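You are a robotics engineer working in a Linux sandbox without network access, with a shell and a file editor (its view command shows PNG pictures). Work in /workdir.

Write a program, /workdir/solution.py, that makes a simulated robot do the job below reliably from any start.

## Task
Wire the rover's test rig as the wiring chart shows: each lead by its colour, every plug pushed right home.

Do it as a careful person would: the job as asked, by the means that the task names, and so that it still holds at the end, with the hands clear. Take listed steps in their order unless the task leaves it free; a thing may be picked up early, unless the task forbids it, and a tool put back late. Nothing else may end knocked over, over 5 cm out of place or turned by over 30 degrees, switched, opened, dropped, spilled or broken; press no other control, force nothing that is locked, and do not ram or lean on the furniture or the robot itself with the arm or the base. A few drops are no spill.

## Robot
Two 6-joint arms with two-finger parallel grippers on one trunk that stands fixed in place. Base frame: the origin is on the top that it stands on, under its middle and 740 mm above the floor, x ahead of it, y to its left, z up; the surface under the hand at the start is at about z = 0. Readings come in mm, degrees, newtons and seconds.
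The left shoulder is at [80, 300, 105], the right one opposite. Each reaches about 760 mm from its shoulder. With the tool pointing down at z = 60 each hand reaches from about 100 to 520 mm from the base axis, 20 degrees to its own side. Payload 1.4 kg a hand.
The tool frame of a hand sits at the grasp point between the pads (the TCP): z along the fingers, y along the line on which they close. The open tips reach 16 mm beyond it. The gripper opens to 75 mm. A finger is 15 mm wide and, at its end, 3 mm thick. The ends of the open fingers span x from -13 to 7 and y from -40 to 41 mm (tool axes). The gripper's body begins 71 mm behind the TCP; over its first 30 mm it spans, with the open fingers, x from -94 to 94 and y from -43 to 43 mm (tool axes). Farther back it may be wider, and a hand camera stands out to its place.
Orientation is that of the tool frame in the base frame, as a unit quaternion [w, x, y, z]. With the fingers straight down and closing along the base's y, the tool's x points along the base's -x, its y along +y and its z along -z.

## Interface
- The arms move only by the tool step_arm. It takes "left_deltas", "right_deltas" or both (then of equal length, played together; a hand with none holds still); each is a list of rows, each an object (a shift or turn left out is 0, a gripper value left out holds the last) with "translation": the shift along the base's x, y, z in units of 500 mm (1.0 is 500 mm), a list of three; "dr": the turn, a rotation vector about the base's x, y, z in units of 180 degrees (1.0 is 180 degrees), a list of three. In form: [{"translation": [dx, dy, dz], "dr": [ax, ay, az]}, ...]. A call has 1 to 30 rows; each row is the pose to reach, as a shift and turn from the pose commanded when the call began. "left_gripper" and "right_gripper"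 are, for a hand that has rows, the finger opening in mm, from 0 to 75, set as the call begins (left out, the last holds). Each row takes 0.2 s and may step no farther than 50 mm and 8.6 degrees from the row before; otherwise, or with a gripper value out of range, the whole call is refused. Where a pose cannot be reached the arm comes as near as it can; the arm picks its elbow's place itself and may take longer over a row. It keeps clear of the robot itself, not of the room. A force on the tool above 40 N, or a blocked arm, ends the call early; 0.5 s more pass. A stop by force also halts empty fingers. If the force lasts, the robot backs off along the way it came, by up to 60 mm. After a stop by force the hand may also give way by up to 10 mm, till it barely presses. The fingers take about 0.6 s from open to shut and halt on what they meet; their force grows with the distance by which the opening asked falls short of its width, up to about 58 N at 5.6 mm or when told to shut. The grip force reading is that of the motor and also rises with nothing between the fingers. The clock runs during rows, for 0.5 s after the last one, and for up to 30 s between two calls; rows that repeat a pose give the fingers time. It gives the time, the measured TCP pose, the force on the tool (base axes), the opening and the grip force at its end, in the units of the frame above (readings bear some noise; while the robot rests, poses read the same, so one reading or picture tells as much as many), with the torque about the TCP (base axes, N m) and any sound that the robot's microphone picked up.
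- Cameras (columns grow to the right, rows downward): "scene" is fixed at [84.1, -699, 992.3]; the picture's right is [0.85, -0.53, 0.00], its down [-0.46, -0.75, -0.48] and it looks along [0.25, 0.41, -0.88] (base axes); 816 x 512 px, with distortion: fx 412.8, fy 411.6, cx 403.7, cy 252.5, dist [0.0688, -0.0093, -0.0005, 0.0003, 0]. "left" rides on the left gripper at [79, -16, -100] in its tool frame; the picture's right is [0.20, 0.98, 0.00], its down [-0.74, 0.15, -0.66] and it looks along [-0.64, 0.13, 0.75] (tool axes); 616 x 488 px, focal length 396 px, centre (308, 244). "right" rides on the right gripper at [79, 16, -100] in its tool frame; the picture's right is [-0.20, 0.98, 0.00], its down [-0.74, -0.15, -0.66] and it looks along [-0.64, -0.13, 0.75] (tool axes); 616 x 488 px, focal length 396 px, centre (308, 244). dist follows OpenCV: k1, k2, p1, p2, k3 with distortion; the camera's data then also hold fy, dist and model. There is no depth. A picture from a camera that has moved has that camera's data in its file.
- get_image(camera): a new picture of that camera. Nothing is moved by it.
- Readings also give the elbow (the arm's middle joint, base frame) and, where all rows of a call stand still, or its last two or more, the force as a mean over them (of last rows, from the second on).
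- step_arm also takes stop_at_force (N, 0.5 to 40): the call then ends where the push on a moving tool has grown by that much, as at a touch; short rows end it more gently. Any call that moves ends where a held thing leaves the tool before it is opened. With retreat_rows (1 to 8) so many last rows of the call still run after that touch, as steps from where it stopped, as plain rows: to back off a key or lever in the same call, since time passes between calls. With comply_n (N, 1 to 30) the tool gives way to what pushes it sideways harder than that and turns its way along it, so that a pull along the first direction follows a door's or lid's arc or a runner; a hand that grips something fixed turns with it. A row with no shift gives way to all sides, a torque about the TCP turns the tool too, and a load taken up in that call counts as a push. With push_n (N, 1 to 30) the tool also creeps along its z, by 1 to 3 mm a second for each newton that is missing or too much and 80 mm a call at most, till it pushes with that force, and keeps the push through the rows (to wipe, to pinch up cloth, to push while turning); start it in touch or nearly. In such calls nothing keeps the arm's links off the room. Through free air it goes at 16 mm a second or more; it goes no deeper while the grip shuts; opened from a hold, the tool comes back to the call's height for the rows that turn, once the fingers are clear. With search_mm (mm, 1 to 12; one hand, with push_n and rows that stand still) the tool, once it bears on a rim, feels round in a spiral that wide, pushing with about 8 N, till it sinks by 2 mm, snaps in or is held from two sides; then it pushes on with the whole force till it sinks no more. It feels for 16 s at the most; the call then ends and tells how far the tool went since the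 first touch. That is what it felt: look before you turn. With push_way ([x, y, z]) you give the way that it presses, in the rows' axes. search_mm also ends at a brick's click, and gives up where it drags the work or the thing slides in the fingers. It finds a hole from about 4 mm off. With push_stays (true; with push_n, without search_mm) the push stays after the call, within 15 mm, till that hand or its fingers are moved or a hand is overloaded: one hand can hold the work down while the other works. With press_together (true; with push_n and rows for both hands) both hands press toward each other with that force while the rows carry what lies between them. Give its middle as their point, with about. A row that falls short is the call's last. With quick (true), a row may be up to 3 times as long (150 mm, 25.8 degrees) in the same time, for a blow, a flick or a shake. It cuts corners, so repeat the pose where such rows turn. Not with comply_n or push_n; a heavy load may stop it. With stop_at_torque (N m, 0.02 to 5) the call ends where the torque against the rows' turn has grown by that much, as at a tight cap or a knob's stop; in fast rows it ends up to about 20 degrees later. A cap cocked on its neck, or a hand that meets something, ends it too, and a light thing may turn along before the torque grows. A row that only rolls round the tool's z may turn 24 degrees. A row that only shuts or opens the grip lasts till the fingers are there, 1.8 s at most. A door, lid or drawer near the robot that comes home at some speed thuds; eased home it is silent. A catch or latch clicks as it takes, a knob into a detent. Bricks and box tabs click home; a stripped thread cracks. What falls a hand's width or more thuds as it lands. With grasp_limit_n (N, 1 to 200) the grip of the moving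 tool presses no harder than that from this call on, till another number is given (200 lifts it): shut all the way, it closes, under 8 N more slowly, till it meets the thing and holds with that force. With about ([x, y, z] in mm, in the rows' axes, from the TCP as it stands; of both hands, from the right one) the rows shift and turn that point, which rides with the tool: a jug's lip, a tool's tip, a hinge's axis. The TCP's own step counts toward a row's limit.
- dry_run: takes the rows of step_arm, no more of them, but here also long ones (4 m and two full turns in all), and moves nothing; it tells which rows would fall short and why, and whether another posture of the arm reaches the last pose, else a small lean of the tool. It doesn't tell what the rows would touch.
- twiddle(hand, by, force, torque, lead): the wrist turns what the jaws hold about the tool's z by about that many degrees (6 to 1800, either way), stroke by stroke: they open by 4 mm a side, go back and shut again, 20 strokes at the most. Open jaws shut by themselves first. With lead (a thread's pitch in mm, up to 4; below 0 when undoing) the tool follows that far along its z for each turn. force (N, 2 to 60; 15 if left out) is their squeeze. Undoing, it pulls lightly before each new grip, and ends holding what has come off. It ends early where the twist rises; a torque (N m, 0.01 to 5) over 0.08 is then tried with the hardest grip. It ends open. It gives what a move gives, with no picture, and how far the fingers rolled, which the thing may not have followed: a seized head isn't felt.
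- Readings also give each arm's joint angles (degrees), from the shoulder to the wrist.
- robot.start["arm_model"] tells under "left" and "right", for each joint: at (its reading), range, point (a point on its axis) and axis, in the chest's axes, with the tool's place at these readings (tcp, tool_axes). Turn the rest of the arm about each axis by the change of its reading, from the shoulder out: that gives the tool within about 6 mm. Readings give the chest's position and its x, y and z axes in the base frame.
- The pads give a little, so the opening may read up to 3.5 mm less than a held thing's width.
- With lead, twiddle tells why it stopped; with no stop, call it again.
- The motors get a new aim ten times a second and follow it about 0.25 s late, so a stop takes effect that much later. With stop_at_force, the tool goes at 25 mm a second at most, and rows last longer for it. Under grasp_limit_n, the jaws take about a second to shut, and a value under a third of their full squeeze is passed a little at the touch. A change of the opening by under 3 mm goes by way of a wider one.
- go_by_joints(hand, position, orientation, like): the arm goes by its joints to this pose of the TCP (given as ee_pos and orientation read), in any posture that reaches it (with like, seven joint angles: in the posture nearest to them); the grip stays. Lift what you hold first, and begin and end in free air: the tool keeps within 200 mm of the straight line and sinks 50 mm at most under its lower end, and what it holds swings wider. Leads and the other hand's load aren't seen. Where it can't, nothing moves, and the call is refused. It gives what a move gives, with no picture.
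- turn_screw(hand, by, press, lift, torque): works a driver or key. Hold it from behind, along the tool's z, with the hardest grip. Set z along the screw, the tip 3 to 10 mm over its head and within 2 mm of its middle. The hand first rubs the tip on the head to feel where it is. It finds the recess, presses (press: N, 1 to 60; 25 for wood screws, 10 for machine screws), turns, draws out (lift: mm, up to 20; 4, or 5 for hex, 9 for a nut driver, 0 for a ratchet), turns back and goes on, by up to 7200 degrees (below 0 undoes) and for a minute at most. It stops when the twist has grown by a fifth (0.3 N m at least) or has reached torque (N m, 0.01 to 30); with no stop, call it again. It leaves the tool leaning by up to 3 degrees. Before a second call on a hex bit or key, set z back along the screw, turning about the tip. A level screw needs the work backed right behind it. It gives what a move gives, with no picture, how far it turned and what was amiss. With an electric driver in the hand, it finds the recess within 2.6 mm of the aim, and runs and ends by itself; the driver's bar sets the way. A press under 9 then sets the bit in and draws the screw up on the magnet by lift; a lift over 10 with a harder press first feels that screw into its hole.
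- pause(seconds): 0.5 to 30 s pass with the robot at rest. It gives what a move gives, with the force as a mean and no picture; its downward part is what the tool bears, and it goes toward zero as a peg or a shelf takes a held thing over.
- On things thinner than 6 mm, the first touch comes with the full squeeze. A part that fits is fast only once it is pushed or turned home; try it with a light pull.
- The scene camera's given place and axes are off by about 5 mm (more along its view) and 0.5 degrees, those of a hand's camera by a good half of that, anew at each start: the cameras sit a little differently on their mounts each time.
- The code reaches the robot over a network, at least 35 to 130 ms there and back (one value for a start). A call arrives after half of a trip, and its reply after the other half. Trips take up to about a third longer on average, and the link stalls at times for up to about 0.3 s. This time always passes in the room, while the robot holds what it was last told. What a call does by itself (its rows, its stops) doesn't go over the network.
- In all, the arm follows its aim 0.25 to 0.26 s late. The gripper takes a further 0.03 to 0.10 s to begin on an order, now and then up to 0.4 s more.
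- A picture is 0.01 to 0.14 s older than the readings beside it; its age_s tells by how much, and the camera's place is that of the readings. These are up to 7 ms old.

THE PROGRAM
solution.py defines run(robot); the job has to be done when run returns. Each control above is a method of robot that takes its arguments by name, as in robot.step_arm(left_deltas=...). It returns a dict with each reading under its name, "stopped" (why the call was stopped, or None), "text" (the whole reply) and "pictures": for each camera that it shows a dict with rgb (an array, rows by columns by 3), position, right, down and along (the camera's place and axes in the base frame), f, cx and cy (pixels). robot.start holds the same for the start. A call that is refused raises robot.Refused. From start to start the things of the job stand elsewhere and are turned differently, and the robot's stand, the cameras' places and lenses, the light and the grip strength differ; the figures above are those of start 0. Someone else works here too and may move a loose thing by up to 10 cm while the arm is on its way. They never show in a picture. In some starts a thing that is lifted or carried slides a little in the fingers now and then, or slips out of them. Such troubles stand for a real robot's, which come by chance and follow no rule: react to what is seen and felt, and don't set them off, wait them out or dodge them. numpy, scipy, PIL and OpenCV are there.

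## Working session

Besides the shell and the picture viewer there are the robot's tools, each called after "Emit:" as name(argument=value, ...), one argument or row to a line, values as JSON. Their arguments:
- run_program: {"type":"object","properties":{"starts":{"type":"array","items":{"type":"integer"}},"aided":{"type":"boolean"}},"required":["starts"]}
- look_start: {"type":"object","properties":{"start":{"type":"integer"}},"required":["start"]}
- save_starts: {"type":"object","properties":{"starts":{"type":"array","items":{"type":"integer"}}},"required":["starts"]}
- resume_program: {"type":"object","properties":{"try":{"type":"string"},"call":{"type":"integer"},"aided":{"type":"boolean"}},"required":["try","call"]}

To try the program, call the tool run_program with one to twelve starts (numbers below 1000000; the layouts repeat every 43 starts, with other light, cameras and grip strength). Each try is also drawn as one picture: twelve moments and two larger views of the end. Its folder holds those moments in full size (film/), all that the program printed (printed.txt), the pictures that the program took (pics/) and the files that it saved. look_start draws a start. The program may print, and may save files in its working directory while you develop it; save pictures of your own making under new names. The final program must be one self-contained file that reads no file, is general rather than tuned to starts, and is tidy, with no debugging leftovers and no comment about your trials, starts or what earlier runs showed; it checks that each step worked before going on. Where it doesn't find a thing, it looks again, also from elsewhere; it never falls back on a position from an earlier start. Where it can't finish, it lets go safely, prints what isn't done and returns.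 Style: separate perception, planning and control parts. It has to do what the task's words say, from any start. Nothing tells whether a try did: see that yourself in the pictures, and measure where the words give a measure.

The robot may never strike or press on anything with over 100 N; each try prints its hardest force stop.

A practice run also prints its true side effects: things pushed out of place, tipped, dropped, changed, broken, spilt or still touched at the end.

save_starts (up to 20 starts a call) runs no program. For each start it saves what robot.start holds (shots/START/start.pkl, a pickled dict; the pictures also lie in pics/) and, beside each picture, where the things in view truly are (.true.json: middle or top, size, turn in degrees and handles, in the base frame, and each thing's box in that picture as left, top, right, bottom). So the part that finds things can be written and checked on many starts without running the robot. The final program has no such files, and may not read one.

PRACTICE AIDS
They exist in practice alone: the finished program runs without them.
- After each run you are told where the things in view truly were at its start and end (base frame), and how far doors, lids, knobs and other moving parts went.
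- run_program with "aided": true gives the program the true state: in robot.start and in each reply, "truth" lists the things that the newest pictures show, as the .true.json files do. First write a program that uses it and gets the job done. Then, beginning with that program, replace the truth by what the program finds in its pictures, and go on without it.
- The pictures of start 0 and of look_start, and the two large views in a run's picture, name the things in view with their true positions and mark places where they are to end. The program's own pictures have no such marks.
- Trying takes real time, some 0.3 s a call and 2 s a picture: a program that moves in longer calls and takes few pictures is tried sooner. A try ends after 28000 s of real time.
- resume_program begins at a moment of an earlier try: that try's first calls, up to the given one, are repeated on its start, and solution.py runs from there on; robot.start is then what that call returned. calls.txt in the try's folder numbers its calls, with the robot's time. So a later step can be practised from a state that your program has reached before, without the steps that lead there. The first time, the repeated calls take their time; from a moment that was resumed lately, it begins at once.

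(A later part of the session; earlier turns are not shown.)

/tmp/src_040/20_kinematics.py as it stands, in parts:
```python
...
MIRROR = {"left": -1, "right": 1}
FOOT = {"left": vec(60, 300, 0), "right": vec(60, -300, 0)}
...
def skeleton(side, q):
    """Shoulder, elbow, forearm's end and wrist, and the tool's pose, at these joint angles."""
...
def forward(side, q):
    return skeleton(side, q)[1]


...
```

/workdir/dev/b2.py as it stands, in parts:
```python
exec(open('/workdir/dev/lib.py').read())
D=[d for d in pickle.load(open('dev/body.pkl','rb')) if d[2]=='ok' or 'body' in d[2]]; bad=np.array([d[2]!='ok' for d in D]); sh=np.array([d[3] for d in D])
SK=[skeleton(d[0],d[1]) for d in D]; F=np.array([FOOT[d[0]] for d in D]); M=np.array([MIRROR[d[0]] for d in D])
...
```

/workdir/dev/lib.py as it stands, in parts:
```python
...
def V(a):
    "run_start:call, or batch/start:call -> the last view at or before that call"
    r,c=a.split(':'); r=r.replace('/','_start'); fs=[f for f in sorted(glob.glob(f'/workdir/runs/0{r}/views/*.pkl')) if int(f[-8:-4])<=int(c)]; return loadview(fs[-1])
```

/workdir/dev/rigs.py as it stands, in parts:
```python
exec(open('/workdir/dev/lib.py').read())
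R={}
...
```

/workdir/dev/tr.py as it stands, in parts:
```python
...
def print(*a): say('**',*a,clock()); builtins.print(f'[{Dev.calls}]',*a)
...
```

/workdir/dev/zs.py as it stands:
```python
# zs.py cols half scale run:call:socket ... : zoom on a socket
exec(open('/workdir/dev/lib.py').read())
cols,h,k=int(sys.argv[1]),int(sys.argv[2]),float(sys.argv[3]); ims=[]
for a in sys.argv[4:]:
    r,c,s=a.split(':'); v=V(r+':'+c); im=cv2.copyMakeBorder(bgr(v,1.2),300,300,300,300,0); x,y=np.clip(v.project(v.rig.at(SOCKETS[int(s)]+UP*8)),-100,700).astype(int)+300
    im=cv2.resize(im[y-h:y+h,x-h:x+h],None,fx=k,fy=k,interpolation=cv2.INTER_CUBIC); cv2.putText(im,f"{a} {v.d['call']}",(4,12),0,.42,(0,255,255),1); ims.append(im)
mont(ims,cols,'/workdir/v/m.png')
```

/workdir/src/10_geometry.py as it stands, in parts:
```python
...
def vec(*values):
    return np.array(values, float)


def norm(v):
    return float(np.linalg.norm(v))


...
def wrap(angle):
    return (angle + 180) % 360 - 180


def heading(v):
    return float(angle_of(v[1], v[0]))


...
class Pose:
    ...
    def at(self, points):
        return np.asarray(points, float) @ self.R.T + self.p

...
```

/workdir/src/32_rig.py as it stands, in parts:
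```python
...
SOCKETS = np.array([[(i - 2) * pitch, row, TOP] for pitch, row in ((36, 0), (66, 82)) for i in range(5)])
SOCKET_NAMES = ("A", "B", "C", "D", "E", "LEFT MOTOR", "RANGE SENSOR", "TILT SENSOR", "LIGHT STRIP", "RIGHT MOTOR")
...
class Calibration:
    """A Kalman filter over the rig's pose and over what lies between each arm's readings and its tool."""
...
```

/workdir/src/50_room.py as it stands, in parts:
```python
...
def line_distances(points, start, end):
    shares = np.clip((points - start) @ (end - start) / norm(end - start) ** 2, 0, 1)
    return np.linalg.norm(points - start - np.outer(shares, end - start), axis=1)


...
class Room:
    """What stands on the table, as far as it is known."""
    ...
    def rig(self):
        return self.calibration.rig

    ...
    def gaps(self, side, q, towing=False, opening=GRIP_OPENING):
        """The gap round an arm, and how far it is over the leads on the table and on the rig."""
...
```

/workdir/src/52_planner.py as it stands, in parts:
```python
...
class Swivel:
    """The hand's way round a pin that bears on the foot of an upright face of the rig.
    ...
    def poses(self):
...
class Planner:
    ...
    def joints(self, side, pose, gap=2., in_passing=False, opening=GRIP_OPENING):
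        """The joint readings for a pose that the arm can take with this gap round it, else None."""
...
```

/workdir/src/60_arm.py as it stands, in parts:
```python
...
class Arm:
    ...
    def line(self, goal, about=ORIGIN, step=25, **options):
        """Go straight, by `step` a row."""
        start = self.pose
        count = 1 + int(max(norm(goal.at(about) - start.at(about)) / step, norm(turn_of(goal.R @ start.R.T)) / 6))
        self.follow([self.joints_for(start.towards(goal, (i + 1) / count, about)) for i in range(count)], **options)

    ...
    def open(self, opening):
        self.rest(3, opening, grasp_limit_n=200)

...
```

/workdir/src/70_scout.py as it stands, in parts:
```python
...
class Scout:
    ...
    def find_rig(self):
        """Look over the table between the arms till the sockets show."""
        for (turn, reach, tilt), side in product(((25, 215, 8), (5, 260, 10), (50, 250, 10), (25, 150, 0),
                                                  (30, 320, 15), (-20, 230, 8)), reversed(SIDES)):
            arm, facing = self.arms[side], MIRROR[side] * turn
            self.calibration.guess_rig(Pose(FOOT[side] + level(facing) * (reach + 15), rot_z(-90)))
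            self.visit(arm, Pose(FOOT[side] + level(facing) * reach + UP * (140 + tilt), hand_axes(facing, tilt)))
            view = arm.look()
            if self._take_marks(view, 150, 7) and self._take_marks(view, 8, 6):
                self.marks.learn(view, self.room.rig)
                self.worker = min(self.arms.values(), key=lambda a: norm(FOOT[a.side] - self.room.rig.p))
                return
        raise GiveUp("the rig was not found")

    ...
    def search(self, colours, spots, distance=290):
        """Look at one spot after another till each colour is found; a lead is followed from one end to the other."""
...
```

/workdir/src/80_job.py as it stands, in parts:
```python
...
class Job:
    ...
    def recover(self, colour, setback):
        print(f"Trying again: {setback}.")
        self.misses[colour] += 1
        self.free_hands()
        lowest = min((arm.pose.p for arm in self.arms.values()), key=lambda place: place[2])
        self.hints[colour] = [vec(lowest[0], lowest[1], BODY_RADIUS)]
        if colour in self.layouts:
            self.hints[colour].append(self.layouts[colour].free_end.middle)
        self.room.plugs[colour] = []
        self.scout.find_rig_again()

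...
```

```bash
cd /workdir && cat > dev/b3.py <<'E'
exec(open('/workdir/dev/lib.py').read())
import re
def info(side,q):
    (sh,el,kn,wr),T=skeleton(side,q); cam=T.at(vec(86,17*MIRROR[side],-108)); f=FOOT[side]
    return 'cam r %.0f z %.0f az %.0f up %.0f | q %s'%(norm((cam-f)[:2]),cam[2],wrap(heading(cam-f)-MIRROR[side]*q[0]),line_distances(cam[None],sh,el)[0],q.round())
for f in sorted(glob.glob('runs/04[23]_start*/log.txt')):
    L=open(f).read().splitlines(); run=f[6:8]+'/'+re.search(r'start(\d+)',f).group(1)
    for i,l in enumerate(L):
        m=re.match(r'\[(\d+)\]\s+swivel S\(\[(.*)\] y(\S+) a(\S+) t(\d+)',l)
        if not m: continue
        v=V(f'{run}:{int(m.group(1))+4}'); cal=Calibration(); cal.state=v.d['state']; S=Swivel(cal.rig.at(vec(*m.group(2).split())),float(m.group(3)),float(m.group(4)),float(m.group(5)))
        bad=re.search(r'short by ([\d.]+)',L[i+1]); qs=[cal.joints(v.side,p) for p in S.poses()]
        if qs[-1] is None: continue
        cam=forward(v.side,qs[-1]).at(vec(86,17*MIRROR[v.side],-108))
        if bad or norm((cam-FOOT[v.side])[:2])<112:
            room=Room(cal); print(run,m.group(1),'BAD '+bad.group(1) if bad else 'ok     ',info(v.side,qs[-1]),'gap %.0f'%room.gaps(v.side,qs[-1],opening=21)[0])
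E
python3 dev/b3.py; python3 - <<'E'
exec(open('/workdir/dev/lib.py').read())
D=[d for d in pickle.load(open('dev/body.pkl','rb')) if d[2]=='ok' or 'body' in d[2]]
im=np.full((700,900,3),255,'u1')
for side,q,k,s in D:
    cam=forward(side,q).at(vec(86,17*MIRROR[side],-108)); r=norm((cam-FOOT[side])[:2])
    if q[0]<45: cv2.circle(im,(int(r*4),int(690-cam[2]*2.5)),3,(0,160,0) if k=='ok' else (0,0,255),-1)
for x in range(0,300,25): cv2.line(im,(x*4,0),(x*4,700),(200,200,200)); cv2.line(im,(0,int(690-x*2.5)),(900,int(690-x*2.5)),(200,200,200)); cv2.putText(im,str(x),(x*4,12),0,.4,0); cv2.putText(im,str(x),(0,int(690-x*2.5)),0,.4,0)
cv2.imwrite('v/m.png',im)
E
```

```text
42/0 64 ok      cam r 108 z 86 az -27 up 93 | q [-24. -33. 149.  37.  69. -43.] gap 5
42/0 135 ok      cam r 108 z 85 az -27 up 93 | q [-24. -33. 149.  37.  69. -42.] gap 6
42/0 320 ok      cam r 103 z 103 az 27 up 86 | q [ 52. -37. 147.  40. 108.  24.] gap 8
42/0 455 ok      cam r 109 z 85 az -27 up 94 | q [-24. -33. 149.  37.  69. -43.] gap 5
42/0 541 ok      cam r 109 z 85 az -27 up 93 | q [-24. -33. 149.  37.  69. -42.] gap 5
42/1 76 ok      cam r 100 z 83 az 14 up 83 | q [-19. -25. 147.  34.  68. -30.] gap 12
42/3 56 ok      cam r 86 z 80 az 47 up 78 | q [ 42. -46. 154.  53. 117.  43.] gap 9
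42/3 132 ok      cam r 87 z 80 az 46 up 78 | q [ 42. -46. 154.  53. 117.  43.] gap 9
42/4 74 ok      cam r 109 z 86 az -30 up 94 | q [-35. -32. 148.  42.  67. -48.] gap 10
42/4 290 ok      cam r 107 z 85 az -30 up 93 | q [-35. -32. 149.  41.  67. -47.] gap 9
42/4 435 ok      cam r 107 z 85 az -30 up 93 | q [-34. -32. 149.  41.  67. -47.] gap 9
42/4 527 ok      cam r 107 z 85 az -30 up 92 | q [-35. -32. 149.  41.  67. -47.] gap 9
42/4 1064 ok      cam r 107 z 85 az -30 up 92 | q [-35. -32. 149.  41.  67. -47.] gap 9
42/4 1161 ok      cam r 107 z 85 az -30 up 93 | q [-35. -32. 149.  41.  67. -47.] gap 9
42/6 752 ok      cam r 109 z 86 az -42 up 97 | q [ 33. -49. 153.  52. 117.  51.] gap 7
42/6 871 ok      cam r 109 z 87 az -43 up 97 | q [ 33. -49. 153.  52. 117.  51.] gap 7
42/6 950 ok      cam r 109 z 87 az -42 up 97 | q [ 33. -49. 153.  52. 117.  50.] gap 7
43/13 266 BAD 3.0 cam r 89 z 88 az -14 up 72 | q [-22. -26. 147.  37.  70. -27.] gap 11
43/13 327 BAD 9.0 cam r 89 z 88 az -15 up 72 | q [-21. -26. 147.  37.  71. -27.] gap 11
43/13 400 BAD 8.0 cam r 90 z 88 az -14 up 73 | q [-22. -26. 147.  37.  70. -27.] gap 12
43/13 448 ok      cam r 90 z 88 az -14 up 73 | q [-21. -26. 147.  37.  71. -27.] gap 12
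43/13 854 ok      cam r 89 z 102 az 49 up 77 | q [ 41. -38. 150.  49. 103.  32.] gap 3
43/14 291 ok      cam r 98 z 103 az 42 up 84 | q [ 27. -40. 148.  52. 113.  39.] gap 6
43/17 1404 BAD 23.0 cam r 222 z 86 az -20 up 204 | q [ 94. -14. 137.  40. 121.  63.] gap 10
43/18 1097 ok      cam r 105 z 84 az 47 up 95 | q [ 20. -49. 154.  57. 117.  55.] gap 5
43/20 344 ok      cam r 102 z 102 az 19 up 84 | q [ 12. -30. 145.  34.  97.  11.] gap 8
43/20 997 BAD 5.0 cam r 87 z 85 az -7 up 70 | q [-19. -28. 149.  32.  78. -17.] gap 5
43/22 312 ok      cam r 105 z 100 az 23 up 87 | q [ 22. -31. 146.  36. 103.  18.] gap 8
43/22 878 BAD 4.0 cam r 86 z 82 az 29 up 73 | q [  8. -37. 152.  36. 104.  19.] gap 4
43/22 1015 BAD 5.0 cam r 86 z 82 az 29 up 73 | q [  8. -37. 152.  36. 104.  19.] gap 4
43/22 1060 BAD 8.0 cam r 86 z 81 az 29 up 73 | q [  8. -37. 152.  36. 104.  19.] gap 4
43/22 1106 ok      cam r 96 z 81 az 30 up 83 | q [ 14. -36. 152.  36. 107.  24.] gap 11
43/26 78 ok      cam r 84 z 102 az -37 up 69 | q [ 34. -40. 149.  44. 104.  23.] gap 4
43/26 151 ok      cam r 85 z 103 az -36 up 69 | q [ 34. -40. 149.  44. 104.  23.] gap 3
43/26 397 BAD 19.0 cam r 153 z 87 az -29 up 137 | q [120. -33. 147.  74. 123.  99.] gap 8
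43/26 433 BAD 16.0 cam r 136 z 86 az -35 up 122 | q [115. -38. 150.  69. 123.  85.] gap 6
43/26 453 BAD 21.0 cam r 136 z 86 az -35 up 122 | q [115. -38. 150.  69. 123.  85.] gap 6
```

View /workdir/v/m.png

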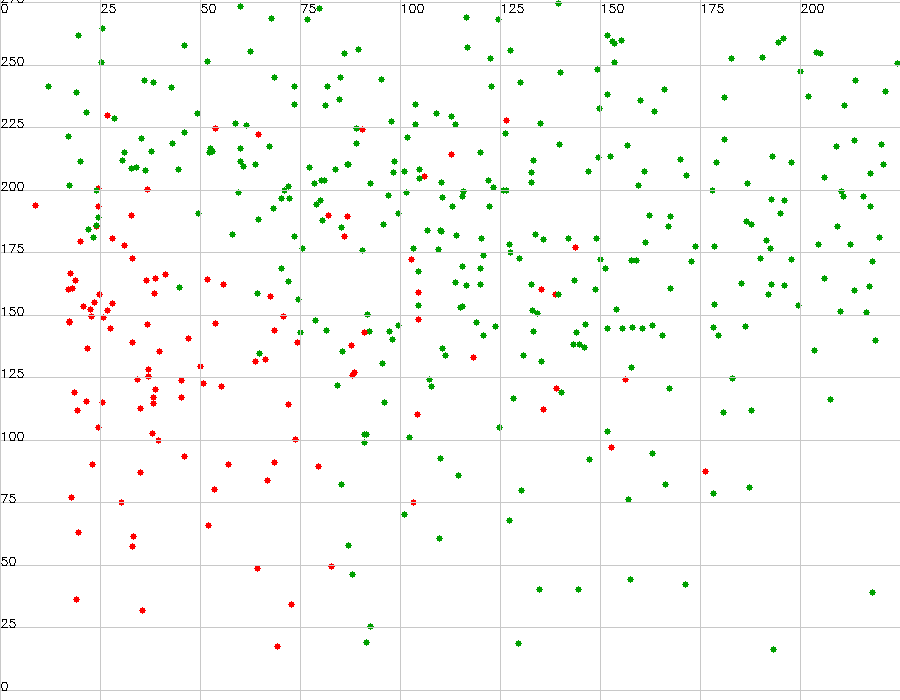

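```bash
cd /workdir && cat > dev/ly.py <<'E'
exec(open('/workdir/dev/lib.py').read())
import re
for f in sorted(glob.glob(f'runs/0{sys.argv[1]}_start*/log.txt')):
    L=open(f).read().splitlines(); run=f[6:8]+'/'+re.search(r'start(\d+)',f).group(1); st=None
    for i,l in enumerate(L):
        m=re.match(r'\[(\d+)\] > lay_out (\w+) L\((.*) end \[(.*)\]\)',l)
        if m: st=dict(c=int(m.group(1)),side=m.group(2),sock=SOCKET_NAMES.index(m.group(3)),end=vec(*m.group(4).split()),sw=None,pushed=False); continue
        if st is None: continue
        m=re.match(r'\[(\d+)\]\s+swivel S\(\[(.*)\] y(\S+)',l)
        if m: st['sw']=vec(*m.group(2).split())[:2]
        if 'Trying again' in l: st=None; continue
        if 'PUSH True' in l: st['pushed']=True
        m=re.match(r'\[(\d+)\] search \[(?:\w+\[(.*?)\] rig\[(.*?)\] y(\S+) d(\S+) s)?',l)
        if m and st['pushed']:
            if not m.group(2): print(run,st['c'],'not found'); st=None; continue
            v=V(f"{run}:{m.group(1)}"); p=vec(*m.group(3).split()); w=vec(*m.group(2).split()); yaw=wrap(float(m.group(4))-heading(v.rig.R[:,0])); a=SOCKETS[st['sock'],:2]; k=np.sign(p[0]); F=FOOT[st['side']]
            print(run,'%4d'%st['c'],st['side'][0],'s%d'%st['sock'],'own' if k*MIRROR[st['side']]>0 else 'far','plan',st['end'],'sw',st['sw'],'got',p,'dθ %.0f r %.0f rsw %s yaw-rad(back+) %.0f dip %s | foot r %.0f rel yaw %.0f'%(
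              k*wrap(heading(p-a)-heading(st['end']-a)),norm(p-a),'-' if st['sw'] is None else round(norm(p-st['sw'])),k*wrap(yaw-heading(p-a)),m.group(5),norm((w-F)[:2]),wrap(float(m.group(4))-heading(w-F))*MIRROR[st['side']]), '' if '> pick' in L[i+1] and 'G('+st['side'] in L[i+1] else L[i+1][:30])
            st=None
E
python3 dev/ly.py 43 | sed -e 's/  */ /g' -e 's/\. / /g' -e 's/\.\]/]/g' -e 's/\[ /[/g'
```

```text
43/12 72 r s6 far plan [-255 63] sw [-120 -41] got [-266 28] dθ -9 r 207 rsw 161 yaw-rad(back+) 32 dip 15 | foot r 460 rel yaw 14 
43/12 256 r s8 own plan [255 67] sw [170 10] got [274 48] dθ -5 r 211 rsw 111 yaw-rad(back+) 37 dip 17 | foot r 292 rel yaw -33 
43/12 432 r s0 far plan [-261 15] sw [-150 -41] got [-267 -17] dθ -10 r 196 rsw 119 yaw-rad(back+) 41 dip 16 | foot r 440 rel yaw -11 
43/12 654 r s5 far plan [-315 31] sw [-150 -41] got [-328 -12] dθ -10 r 217 rsw 180 yaw-rad(back+) 24 dip 12 | foot r 498 rel yaw 25 
43/12 898 r s9 own plan [316 35] sw [170 10] got [326 -13] dθ -12 r 216 rsw 158 yaw-rad(back+) 33 dip 17 | foot r 275 rel yaw -38 
43/12 1089 r s9 own plan [315 133] sw [170 10] got [274 113] dθ -3 r 145 rsw 146 yaw-rad(back+) 72 dip 22 | foot r 349 rel yaw 19 
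43/13 91 r s6 far plan [-256 70] sw [-72 -28] got [-286 12] dθ -14 r 231 rsw 218 yaw-rad(back+) -15 dip 23 | foot r 415 rel yaw 73 
43/13 445 r s8 own plan [256 94] sw [135 -41] got [240 45] dθ -16 r 178 rsw 136 yaw-rad(back+) 100 dip 11 | foot r 365 rel yaw 33 
43/13 631 r s0 far plan [-261 21] sw [-150 -41] got [-210 -48] dθ -26 r 146 rsw 60 yaw-rad(back+) 50 dip 10 | foot r 317 rel yaw 10 
43/14 56 r s6 far plan [-250 36] sw [-72 -28] got [-262 7] dθ -7 r 210 rsw 193 yaw-rad(back+) 33 dip 19 | foot r 441 rel yaw 17 
43/14 219 r s8 own plan [255 62] sw [170 10] got [269 4] dθ -15 r 217 rsw 99 yaw-rad(back+) 32 dip 15 | foot r 251 rel yaw -44 
43/14 377 r s0 far plan [-255 51] sw [-150 -41] got [-251 13] dθ -11 r 179 rsw 115 yaw-rad(back+) 37 dip 5 | foot r 436 rel yaw -12 
43/14 543 r s5 far plan [-316 33] sw [-135 -41] got [-325 -22] dθ -13 r 219 rsw 191 yaw-rad(back+) 26 dip 6 | foot r 489 rel yaw 24 
43/14 731 r s9 own plan [315 33] sw [170 10] got [314 177] dθ 43 r 205 rsw 221 yaw-rad(back+) 34 dip 19 | foot r 418 rel yaw -2 
43/15 80 l s6 own plan [-254 54] sw [-170 10] got [-258 -5] dθ -16 r 211 rsw 89 yaw-rad(back+) 29 dip 19 | foot r 137 rel yaw -53 
43/15 216 l s8 far plan [252 44] sw [120 -41] got [265 -6] dθ -12 r 218 rsw 149 yaw-rad(back+) 30 dip 16 | foot r 464 rel yaw 8 
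43/15 367 l s0 own plan [-262 5] sw [-170 10] got [-263 -42] dθ -14 r 196 rsw 107 yaw-rad(back+) 39 dip 40 | foot r 111 rel yaw -18 [426] > unplug left yellow 0
43/15 480 l s0 own plan [-258 38] sw None got [-241 54] dθ 6 r 177 rsw - yaw-rad(back+) 45 dip 6 | foot r 183 rel yaw -10 
43/15 642 not found
43/15 727 l s5 own plan [-312 21] sw None got [-280 26] dθ -2 r 158 rsw - yaw-rad(back+) 75 dip 8 | foot r 175 rel yaw -2 
43/16 55 r s6 far plan [-256 75] sw [-140 54] got [-234 -18] dθ -29 r 196 rsw 118 yaw-rad(back+) 53 dip 16 | foot r 413 rel yaw 1 
43/16 349 r s8 own plan [254 56] sw [170 10] got [274 -22] dθ -19 r 233 rsw 109 yaw-rad(back+) -23 dip 18 | foot r 206 rel yaw -101 
43/16 559 r s0 far plan [-260 26] sw [-150 -41] got [-257 -25] dθ -16 r 187 rsw 108 yaw-rad(back+) 42 dip 7 | foot r 431 rel yaw -13 
43/16 799 r s5 far plan [-308 11] sw [-150 -41] got [-329 -24] dθ -6 r 224 rsw 180 yaw-rad(back+) 27 dip 19 | foot r 500 rel yaw 19 
43/16 982 r s9 own plan [313 23] sw [170 10] got [331 4] dθ -3 r 214 rsw 161 yaw-rad(back+) 32 dip 18 | foot r 263 rel yaw -34 
43/17 74 l s6 own plan [-256 68] sw [-36 -28] got [-231 4] dθ -21 r 183 rsw 198 yaw-rad(back+) 52 dip 52 | foot r 203 rel yaw -31 
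43/17 225 l s8 far plan [255 62] sw [72 -28] got [269 -23] dθ -21 r 229 rsw 197 yaw-rad(back+) 21 dip 20 | foot r 419 rel yaw 26 
43/17 364 l s0 own plan [-261 20] sw [-170 10] got [-183 83] dθ 31 r 139 rsw 74 yaw-rad(back+) 52 dip 7 | foot r 259 rel yaw 12 [447] > unplug left yellow 0
43/17 463 l s0 own plan [-245 -78] sw None got [-225 -28] dθ 14 r 156 rsw - yaw-rad(back+) 55 dip 7 | foot r 174 rel yaw -10 
43/17 668 l s5 own plan [-316 34] sw [-170 10] got [-348 34] dθ 2 r 221 rsw 180 yaw-rad(back+) 28 dip 16 | foot r 303 rel yaw -27 
43/17 915 l s4 far plan [262 9] sw [72 -28] got [257 -29] dθ -12 r 187 rsw 185 yaw-rad(back+) 47 dip -1 | foot r 385 rel yaw -20 [1000] > pick right blue[93 
43/17 1106 l s9 far plan [318 124] sw None got [262 30] dθ -35 r 140 rsw - yaw-rad(back+) 86 dip 0 | foot r 412 rel yaw -39 [1180] > pick right blue[148.
43/17 1328 l s5 own plan [-314 137] sw None got [-243 107] dθ -4 r 114 rsw - yaw-rad(back+) 111 dip 11 | foot r 287 rel yaw 62 
43/18 74 r s6 far plan [-254 54] sw [-72 -28] got [-269 -11] dθ -16 r 223 rsw 198 yaw-rad(back+) 23 dip 16 | foot r 434 rel yaw 33 
43/18 422 r s8 far plan [252 44] sw [128 54] got [-362 -48] dθ 152 r 447 rsw 501 yaw-rad(back+) -62 dip -0 | foot r 499 rel yaw 101 [500] > pick left yellow[234 
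43/18 544 r s0 far plan [-258 38] sw [-150 -41] got [-228 2] dθ -11 r 156 rsw 89 yaw-rad(back+) 62 dip 4 | foot r 406 rel yaw -27 
43/18 707 r s5 far plan [-299 -8] sw [-135 -41] got [-306 -54] dθ -10 r 221 rsw 171 yaw-rad(back+) 24 dip 3 | foot r 446 rel yaw 38 
43/18 884 r s9 own plan [318 44] sw [170 10] got [338 4] dθ -9 r 220 rsw 168 yaw-rad(back+) 27 dip 17 | foot r 338 rel yaw -39 
43/19 67 r s6 far plan [-248 28] sw [-72 -28] got [-268 -14] dθ -9 r 224 rsw 196 yaw-rad(back+) 34 dip 16 | foot r 477 rel yaw 7 
43/19 252 r s8 own plan [256 71] sw [72 -28] got [256 -2] dθ -21 r 208 rsw 186 yaw-rad(back+) 44 dip 17 | foot r 153 rel yaw -45 
43/19 443 r s0 far plan [-257 43] sw [-150 -41] got [-256 17] dθ -8 r 185 rsw 121 yaw-rad(back+) 35 dip 0 | foot r 474 rel yaw -21 
43/19 569 r s5 far plan [-284 -32] sw [-150 -41] got [-333 -22] dθ 10 r 226 rsw 184 yaw-rad(back+) 19 dip 17 | foot r 537 rel yaw 21 
43/19 739 r s9 own plan [317 39] sw [170 10] got [335 -4] dθ -10 r 220 rsw 166 yaw-rad(back+) 31 dip 17 | foot r 200 rel yaw -36 
43/20 90 r s6 far plan [-248 26] sw [-72 -28] got [-286 -9] dθ -5 r 238 rsw 215 yaw-rad(back+) -10 dip 19 | foot r 467 rel yaw 66 
43/20 263 r s8 own plan [251 40] sw [170 10] got [259 -40] dθ -20 r 228 rsw 102 yaw-rad(back+) -24 dip 14 | foot r 279 rel yaw -112 
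43/20 471 r s0 far plan [-257 43] sw [-135 -41] got [-271 -14] dθ -17 r 199 rsw 139 yaw-rad(back+) 33 dip 11 | foot r 452 rel yaw 5 
43/20 653 r s0 far plan [-227 -110] sw None got [-254 -62] dθ 17 r 192 rsw - yaw-rad(back+) 56 dip 19 | foot r 395 rel yaw -5 
43/20 815 r s5 far plan [-304 2] sw [-150 -41] got [-325 -36] dθ -6 r 226 rsw 175 yaw-rad(back+) 17 dip -2 | foot r 469 rel yaw 44 
43/20 1043 r s9 own plan [315 33] sw [170 10] got [330 -14] dθ -11 r 220 rsw 162 yaw-rad(back+) -1 dip 19 | foot r 357 rel yaw -73 
43/20 1289 r s0 far plan [-261 16] sw None got [-231 2] dθ -4 r 159 rsw - yaw-rad(back+) 102 dip 18 | foot r 414 rel yaw -62 
43/21 79 r s6 far plan [-251 38] sw [-72 -28] got [-268 -3] dθ -9 r 219 rsw 198 yaw-rad(back+) 24 dip 9 | foot r 410 rel yaw 24 
43/21 292 r s8 own plan [255 59] sw [170 10] got [234 21] dθ -13 r 179 rsw 65 yaw-rad(back+) 54 dip 18 | foot r 237 rel yaw -23 
43/21 455 r s0 far plan [-261 23] sw [-72 -28] got [-235 -25] dθ -16 r 165 rsw 163 yaw-rad(back+) 62 dip 7 | foot r 372 rel yaw -29 
43/21 628 r s5 far plan [-314 138] sw [-120 -41] got [-218 49] dθ -38 r 92 rsw 133 yaw-rad(back+) 86 dip 3 | foot r 394 rel yaw -30 
43/21 891 r s9 own plan [319 47] sw [170 10] got [331 -2] dθ -12 r 216 rsw 161 yaw-rad(back+) 31 dip 18 | foot r 293 rel yaw -28 
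43/22 76 r s6 far plan [-242 11] sw [-72 -28] got [-257 -45] dθ -12 r 229 rsw 186 yaw-rad(back+) 15 dip 17 | foot r 450 rel yaw 45 
43/22 234 r s8 own plan [254 56] sw [170 10] got [272 6] dθ -12 r 220 rsw 102 yaw-rad(back+) 34 dip 17 | foot r 286 rel yaw -49 
43/22 404 r s0 far plan [-260 26] sw [-150 -41] got [-276 3] dθ -7 r 204 rsw 133 yaw-rad(back+) 37 dip 15 | foot r 490 rel yaw -7 
43/22 586 r s5 far plan [-248 -68] sw [-150 -41] got [-311 -57] dθ 14 r 227 rsw 162 yaw-rad(back+) 20 dip 19 | foot r 494 rel yaw 41 
43/22 797 r s4 own plan [258 40] sw [170 10] got [268 34] dθ -2 r 199 rsw 101 yaw-rad(back+) 38 dip 6 | foot r 310 rel yaw -18 
43/26 75 l s6 own plan [-256 92] sw [-36 -28] got [-217 -15] dθ -36 r 179 rsw 181 yaw-rad(back+) 62 dip 22 | foot r 230 rel yaw -32 
43/26 221 l s8 far plan [256 72] sw [135 -41] got [263 24] dθ -13 r 205 rsw 144 yaw-rad(back+) 26 dip 1 | foot r 438 rel yaw 24 
43/26 492 l s0 own plan [-258 39] sw [-140 54] got [-276 39] dθ -1 r 208 rsw 137 yaw-rad(back+) 32 dip 17 | foot r 347 rel yaw 17 
43/26 695 l s5 own plan [-258 -60] sw [-135 -41] got [-337 -38] dθ 18 r 238 rsw 202 yaw-rad(back+) 5 dip 17 | foot r 381 rel yaw -37 
```

```bash
cd /workdir && cat dev/g1.py; echo -----; cat dev/g2.py; grep -h AUDIT runs/043_start*/log.txt | cut -c1-210; cat dev/ed.py
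```

```text
exec(open('/workdir/dev/lib.py').read())
import collections
def registered(v,rm):
    cal=Calibration(); cal.state=v.d['state'].copy()
    # re-register alone: wide slack
    cal.covariance=np.diag(np.r_[[.5,.5,.2],np.tile(np.r_[[.1]*6,[.3]*6,[1]*3,[.1]*3,[.3]*3,[.1]*3],2)]**2); cal.last_joints[v.side]=v.joints
    for reach in (8,8):
        m,px=rm.find(v,cal.rig,reach)
        if len(m)<3 or not cal.update(v,m,px): return None
        v.tool=cal.tool(v.side,v.joints)
    return cal.rig
out=[]
for run in sorted(glob.glob('/workdir/runs/%s_start*'%sys.argv[1])):
    rm=RigMarks(); T=None
    for f in sorted(glob.glob(run+'/views/*.pkl')):
        d=pickle.load(open(f,'rb')); who=d['who']
        if 'calibrate' in who and 'rig_views' in who:
            v=loadview(f); rig=registered(v,rm)
            if rig is not None: rm.learn(v,rig)
        T=next((t for t in d['truth'] if t['name']=='test rig'),T)
        if not({'leave_home','grip_standing','seated_gaps','find_rig_again'}&set(who)) or T is None: continue
        v=loadview(f); rig=registered(v,rm)
        if rig is None: continue
        TR=Pose(vec(*T['centre'][:2],0)+rot_z(T['yaw'])@[0,-60,0],rot_z(T['yaw']))
        seated={}
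        for t in d['truth']:
            if t['name'].endswith('jack plug') and 45<t['centre'][2]<66:
                p=TR.local(vec(*t['centre'])); i=int(np.argmin(np.linalg.norm((SOCKETS-p)[:,:2],axis=1)))
                if norm((SOCKETS[i]-p)[:2])<4: seated[i]=(t['name'].split()[0],t['centre'][2]-51)
        out.append((f,(v.tool.p,v.tool.R),(rig.p,rig.R),seated,who))
pickle.dump(out,open('/workdir/v/gaps_%s.pkl'%sys.argv[1],'wb')); print(len(out))
-----
exec(open('/workdir/dev/lib.py').read())
import collections
R=collections.defaultdict(list)
for b in sys.argv[1:]:
  for f,tool,rig,seated,who in pickle.load(open('/workdir/v/gaps_%s.pkl'%b,'rb')):
    v=loadview(f); v.tool=Pose(*tool); rig=Pose(*rig)
    for i in range(10):
        hole=rig.at(SOCKETS[i]); ok=v.sample(v.clear,hole+np.outer([0,10,20,30],UP)[None]).min()>.5
        if not ok: continue
        if i in seated:
            c,g=seated[i]; R[c].append((standing_gap(v,c,hole),g,f[15:],i))
        else:
            for c in COLOURS: R['no '+c].append((standing_gap(v,c,hole),0,f[15:],i))
for k,L in sorted(R.items()):
    e=np.array([a-g for a,g,*_ in L if a is not None])
    print(k,len(L),'None',len(L)-len(e), 'err',np.percentile(e,[2,10,50,90,98]) if len(e) else '', 'big',(np.abs(e)>1).sum())
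    if not k.startswith('no'): print('    ',[(f[3:].replace('_start','').replace('/views/',':')[:-4],i,a,round(g,1)) for a,g,f,i in L if a is not None and abs(a-g)>1][:8])
[1284] AUDIT {6: 1.5, 3: 4.0, 8: -0.25, 2: 0.25, 0: 0.25, 7: 2.75, 5: 0.125, 1: 0.0, 9: 0.0, 4: 0.25} true y3.5 y0.5 r0.5 r0.5 w1.5 w0.5 g0.5 g0.5 b0.5 b0.5 t2042 w4250 c184
[891] AUDIT {6: 6.0, 3: -0.5, 8: 0.25, 2: 0.5, 0: 0.0, 7: -1.0, 5: -0.5, 1: -0.25, 9: -1.0, 4: -0.5} true y0.5 y0.5 r0.5 r0.5 w0.5 w1.5 g0.5 g0.5 b0.5 b0.5 t1379 w2691 c127
[1131] AUDIT {6: 1.25, 3: 0.0, 8: 3.25, 2: -0.25, 0: 0.0, 7: 2.875, 5: 0.25, 1: 0.0, 9: -0.375, 4: 0.125} true y3.5 y0.5 r0.5 r0.5 w0.5 w0.5 g2.5 g0.5 b0.5 b0.5 t1711 w3331 c157
[1302] AUDIT {6: 0.0, 3: 1.25, 8: -0.25, 0: 0.375, 7: 0.25, 5: 0.25, 1: 0.5, 9: 0.125, 4: 0.25, 2: -0.25} true y0.5 y0.5 r0.5 r0.5 w0.5 w0.5 g0.5 g0.5 b1.5 b0.5 t2038 w4278 c206
[882] AUDIT {6: -0.25, 3: 3.0, 8: 0.75, 2: 2.5, 0: 0.375, 7: 0.25, 5: 0.25, 1: 0.0, 9: 0.125, 4: 0.0} true y0.5 y0.5 r0.5 r0.5 w0.5 w3.5 g0.5 g0.5 b0.5 b0.5 t1343 w2627 c131
[1452] AUDIT {6: 7.0, 3: -0.25, 8: 0.5, 2: 0.0, 5: 0.0, 1: 0.0, 9: 0.0, 4: 0.0, 0: -0.125, 7: 0.125} true y0.5 y0.5 r0.5 r0.5 w0.5 w0.5 g0.5 g0.5 b0.5 b0.5 t2268 w4469 c198
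[1032] AUDIT {6: 0.125, 3: 0.0, 8: -1.5, 2: -0.25, 0: 0.125, 7: 0.75, 5: 0.75, 1: 0.0, 9: -0.125, 4: -0.125} true y0.5 y0.5 r1.5 r0.5 w0.5 w0.5 g0.5 g0.5 b0.5 b0.5 t1702 w3067 c159
[1173] AUDIT {6: -0.25, 3: -0.25, 8: 0.5, 2: -0.25, 0: 0.0, 7: 2.5, 5: 0.0, 1: 0.0, 4: 1.25, 9: 0.0} true y0.5 y3.5 r0.5 r0.5 w0.5 w0.5 g0.5 g0.5 b0.5 b1.5 t1757 w3327 c183
[1406] AUDIT {6: -0.25, 3: 0.0, 8: 0.25, 2: -0.25, 0: 0.25, 5: 0.0, 1: 0.0, 9: 0.0, 7: 3.25, 4: 0.125} true y0.5 y4.5 r0.5 r0.5 w0.5 w0.5 g0.5 g0.5 b0.5 b0.5 t2058 w3952 c215
[1608] AUDIT {6: -0.25, 3: 0.0, 8: 0.5, 2: -0.25, 0: 0.0, 5: 0.0, 1: 0.0, 9: -0.125, 4: 0.0, 7: 3.0} true y0.5 y4.5 r0.5 r0.5 w0.5 w0.5 g0.5 g0.5 b0.5 b0.5 t2313 w4407 c241
[1817] AUDIT {6: -0.25, 3: 0.0, 8: 0.5, 2: -0.25, 0: 0.0, 5: 0.0, 1: 0.0, 9: -0.25, 4: 0.0, 7: 3.0} true y0.5 y3.5 r0.5 r0.5 w0.5 w0.5 g0.5 g0.5 b0.5 b0.5 t2578 w4876 c269
def sub(f,a,b):
    f=f if '/' in f else [__import__('glob').glob(f'/workdir/src/{f}*')][0][0]
    s=open(f).read(); assert s.count(a)==1,(f,a[:70],s.count(a)); open(f,'w').write(s.replace(a,b))
def cut(f,a,b,new):
    "replace from a up to (not including) b; b None = end"
    f=f if '/' in f else [__import__('glob').glob(f'/workdir/src/{f}*')][0][0]
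    s=open(f).read(); assert s.count(a)==1,(f,a[:70],s.count(a)); i=s.index(a); j=len(s) if b is None else s.index(b,i+1); open(f,'w').write(s[:i]+new+s[j:])
```

```bash
cd /workdir && cat > dev/dp.py <<'E'
import glob,re,sys
for f in sorted(glob.glob('/workdir/runs/04[23]_start*/log.txt')):
    L=open(f).read().splitlines(); out=[]
    for i,l in enumerate(L):
        if 'PUSH True' in l:
            d=[re.search(r'depth (\S+)',x).group(1) for x in L[i-4:i] if 'press' in x]
            g=next((x for x in L[i:i+3] if ' gap ' in x),None)
            if g and d:
                c=l.split()[3][0]; t=[float(x[1:]) for x in g.split('true')[1].split() if x[0]==c]
                out.append('%s%s/%s%s'%(c,d[-1],g.split()[3][:4],'' if not t or max(t)<1 else '*%.0f*'%max(t)))
    print(f[14:25],' '.join(out))
E
python3 dev/dp.py
```

```text
042_start0/ g14.0/None g18.0/None g15.3/0.5 g13.2/None g17.9/None w12.1/0.75 w14.1/0.25
042_start1/ g14.5/0.0 g14.4/0.0 w13.1/2.25
042_start10 g14.3/0.0 g14.2/-0.5 w11.9/1.75 w16.5/-0.7 y11.2/0.75
042_start11 g14.4/-0.5*10* g14.7/0.75 g15.8/-0.5
042_start2/ g14.6/0.0 g13.3/-0.5 w17.0/0.25 w17.8/-0.2
042_start3/ g14.1/None g13.6/0.0 w13.2/0.0 w13.4/3.25*4*
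042_start4/ g11.7/0.0 g16.3/0.0 g13.9/0.0 w12.9/0.25 w13.4/-0.2 y12.4/0.5 y13.1/2.75 r10.8/0.5 r14.7/-0.2 b14.1/0.0 b13.9/-0.2
042_start5/ 
042_start6/ g15.5/0.0 g19.9/None*2* w15.8/0.25 w17.4/-0.7 y17.9/0.0 y18.1/-0.2 y17.8/0.0 y17.7/0.25 y17.9/0.25 y18.1/-0.2 y14.5/0.0 r14.9/0.25 r14.2/-0.2
042_start7/ g13.6/0.0 g14.4/-0.5 g13.8/None
042_start8/ 
042_start9/ 
043_start12 g14.0/None g14.0/-0.2 w12.5/1.0 w13.9/-0.5*2* y12.6/0.25 y16.0/1.25*2* y13.6/3.0*4* r13.9/0.25 r13.4/-0.2 b14.2/0.0 b14.4/0.0 b13.4/0.0
043_start13 g13.9/-0.5 g12.9/-0.7 w14.3/-0.5 w13.1/-0.5 y12.5/0.0 y12.3/-0.7*2*
043_start14 g13.6/None g13.1/None w13.3/0.25 w13.1/None*2* y13.3/0.0 y13.4/-0.2 r13.3/0.25 r12.7/-0.2 b13.1/-0.2 b13.0/-0.2
043_start15 g13.9/None g13.4/-0.2 w11.9/0.25 w13.6/0.0 y12.7/0.5 y17.6/0.0 y12.4/0.25 r13.1/-0.2 r14.6/0.0
043_start16 g14.1/None g14.1/-0.2*2* w12.3/-0.7 y13.9/0.5 y11.1/2.5*4* r12.5/0.25 r12.4/-0.2 b14.3/0.0 b13.4/0.0
043_start17 g13.8/-0.5 g15.1/-0.2 w13.7/0.0 w13.5/-0.2 y12.4/0.25 y13.8/-0.2 r13.4/0.0 b13.8/-0.2 b15.2/5.75 y12.1/0.25*2* r14.2/0.25
043_start18 g12.8/-0.5 g13.0/-0.2 w11.9/-0.2 y11.9/0.25 y12.2/0.5 r14.0/0.25 r14.2/-0.5 b14.2/0.0 b13.8/0.25*2* w11.7/-1.2
043_start19 g14.2/None g12.8/-0.2 w13.6/0.25 w12.2/1.5*4* y12.9/0.5 y12.7/0.75 r13.9/0.25 r14.0/None b18.0/0.25 b14.0/None
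043_start20 g12.3/-0.2 g14.0/-0.2 w12.7/0.0 w12.8/0.25 y12.7/-0.7 y13.9/0.0 r14.7/0.25 r13.4/-0.2 b13.3/-0.5 b13.5/-0.5 y14.2/0.0 y14.2/0.25
043_start21 g14.4/None g12.5/-0.2 w13.0/0.5 w13.8/-0.5 y13.2/0.25 y12.4/0.0 r13.1/0.5 r11.9/0.25*2* b14.7/0.0 b12.8/None
043_start22 g13.3/None g12.2/-0.2 w12.8/1.75 w12.1/1.0 y12.1/0.5 y11.2/3.0*4* r12.3/1.25 r12.6/-0.5 b12.5/0.0 b12.8/-0.2*2* y14.3/3.25*4* y12.6/3.25*4* y15.4/3.25*4* y13.8/3.25*4* y13.3/3.5*4* y14.1/3.25*4* y13.3/3.5*4* y14.0/3.25*4*
043_start26 g13.7/0.0 g13.4/-0.2 w12.6/0.0 y16.4/-0.2 y13.3/2.75 r14.0/-0.2
```

```bash
cd /workdir && ls v/gaps*; [ -f v/gaps_043.pkl ] || OMP_NUM_THREADS=1 python3 dev/g1.py 043; OMP_NUM_THREADS=1 python3 dev/g2.py 043; python3 dev/zs.py 5 50 2.8 43/14:883:6 43/14:885:6 43/14:887:6 43/14:889:6 43/14:891:6 43/20:1444:6 43/20:1446:6 43/20:1448:6 43/20:1450:6 43/20:1452:6 43/12:1276:3 43/12:1278:3 43/12:1280:3 43/12:1282:3 43/12:1284:3
```

```text
v/gaps_042.pkl
380
blue 162 None 16 err [-1.27 -0.5   0.    0.25  0.52] big 7
     [('start14:0887', 9, -1.5, 0.0), ('start14:0891', 9, -1.25, 0.0), ('start16:1127', 4, 1.25, 0.0), ('start17:1154', 9, 5.75, 0.0), ('start18:1298', 9, -0.25, 1.0), ('start18:1302', 9, -1.5, 1.0), ('start21:1032', 9, -1.5, 0.0)]
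green 503 None 61 err [-1.59 -0.5   0.    1.25  7.09] big 64
     [('start12:1273', 3, 3.5, 0.0), ('start12:1276', 3, 4.0, 0.0), ('start12:1278', 6, 5.75, 0.0), ('start12:1282', 3, 4.5, 0.0), ('start12:1282', 6, 1.5, 0.0), ('start12:1284', 6, 3.0, 0.0), ('start12:1303', 6, 6.0, 0.0), ('start12:1323', 6, -1.5, 0.0)]
no blue 585 None 558 err [-0.75 -0.35  2.25  7.75  7.75] big 16
no green 585 None 574 err [0.4  1.   1.5  7.75 7.75] big 8
no red 585 None 585 err  big 0
no white 585 None 467 err [-1.5   0.43  5.38  7.75  7.75] big 103
no yellow 585 None 565 err [1.34 2.4  7.75 7.75 7.75] big 20
red 181 None 5 err [-0.5  -0.25  0.    0.25  0.5 ] big 2
     [('start14:0885', 5, -1.25, 0.0), ('start22:0641', 5, 1.5, 0.0)]
white 447 None 7 err [-2.   -1.   -0.25  0.75  6.86] big 71
     [('start12:0552', 8, -0.25, 1.0), ('start12:1278', 8, -0.25, 1.0), ('start12:1280', 2, 7.5, 0.0), ('start12:1280', 8, -1.5, 1.0), ('start12:1284', 8, -0.25, 1.0), ('start13:0602', 8, -1.25, 0.0), ('start13:0719', 8, 5.5, 0.0), ('start13:0826', 8, -1.5, 1.0)]
yellow 340 None 15 err [-1.75 -1.    0.    0.5   3.01] big 32
     [('start12:0641', 7, 1.25, 3.0), ('start13:0826', 0, -1.0, 1.0), ('start13:0933', 0, -1.0, 1.0), ('start13:0933', 7, 7.25, 0.0), ('start14:0889', 7, 7.75, 0.0), ('start15:0979', 0, 3.25, 0.0), ('start15:1041', 0, 2.25, 0.0), ('start16:0768', 7, 2.5, 4.0)]
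```

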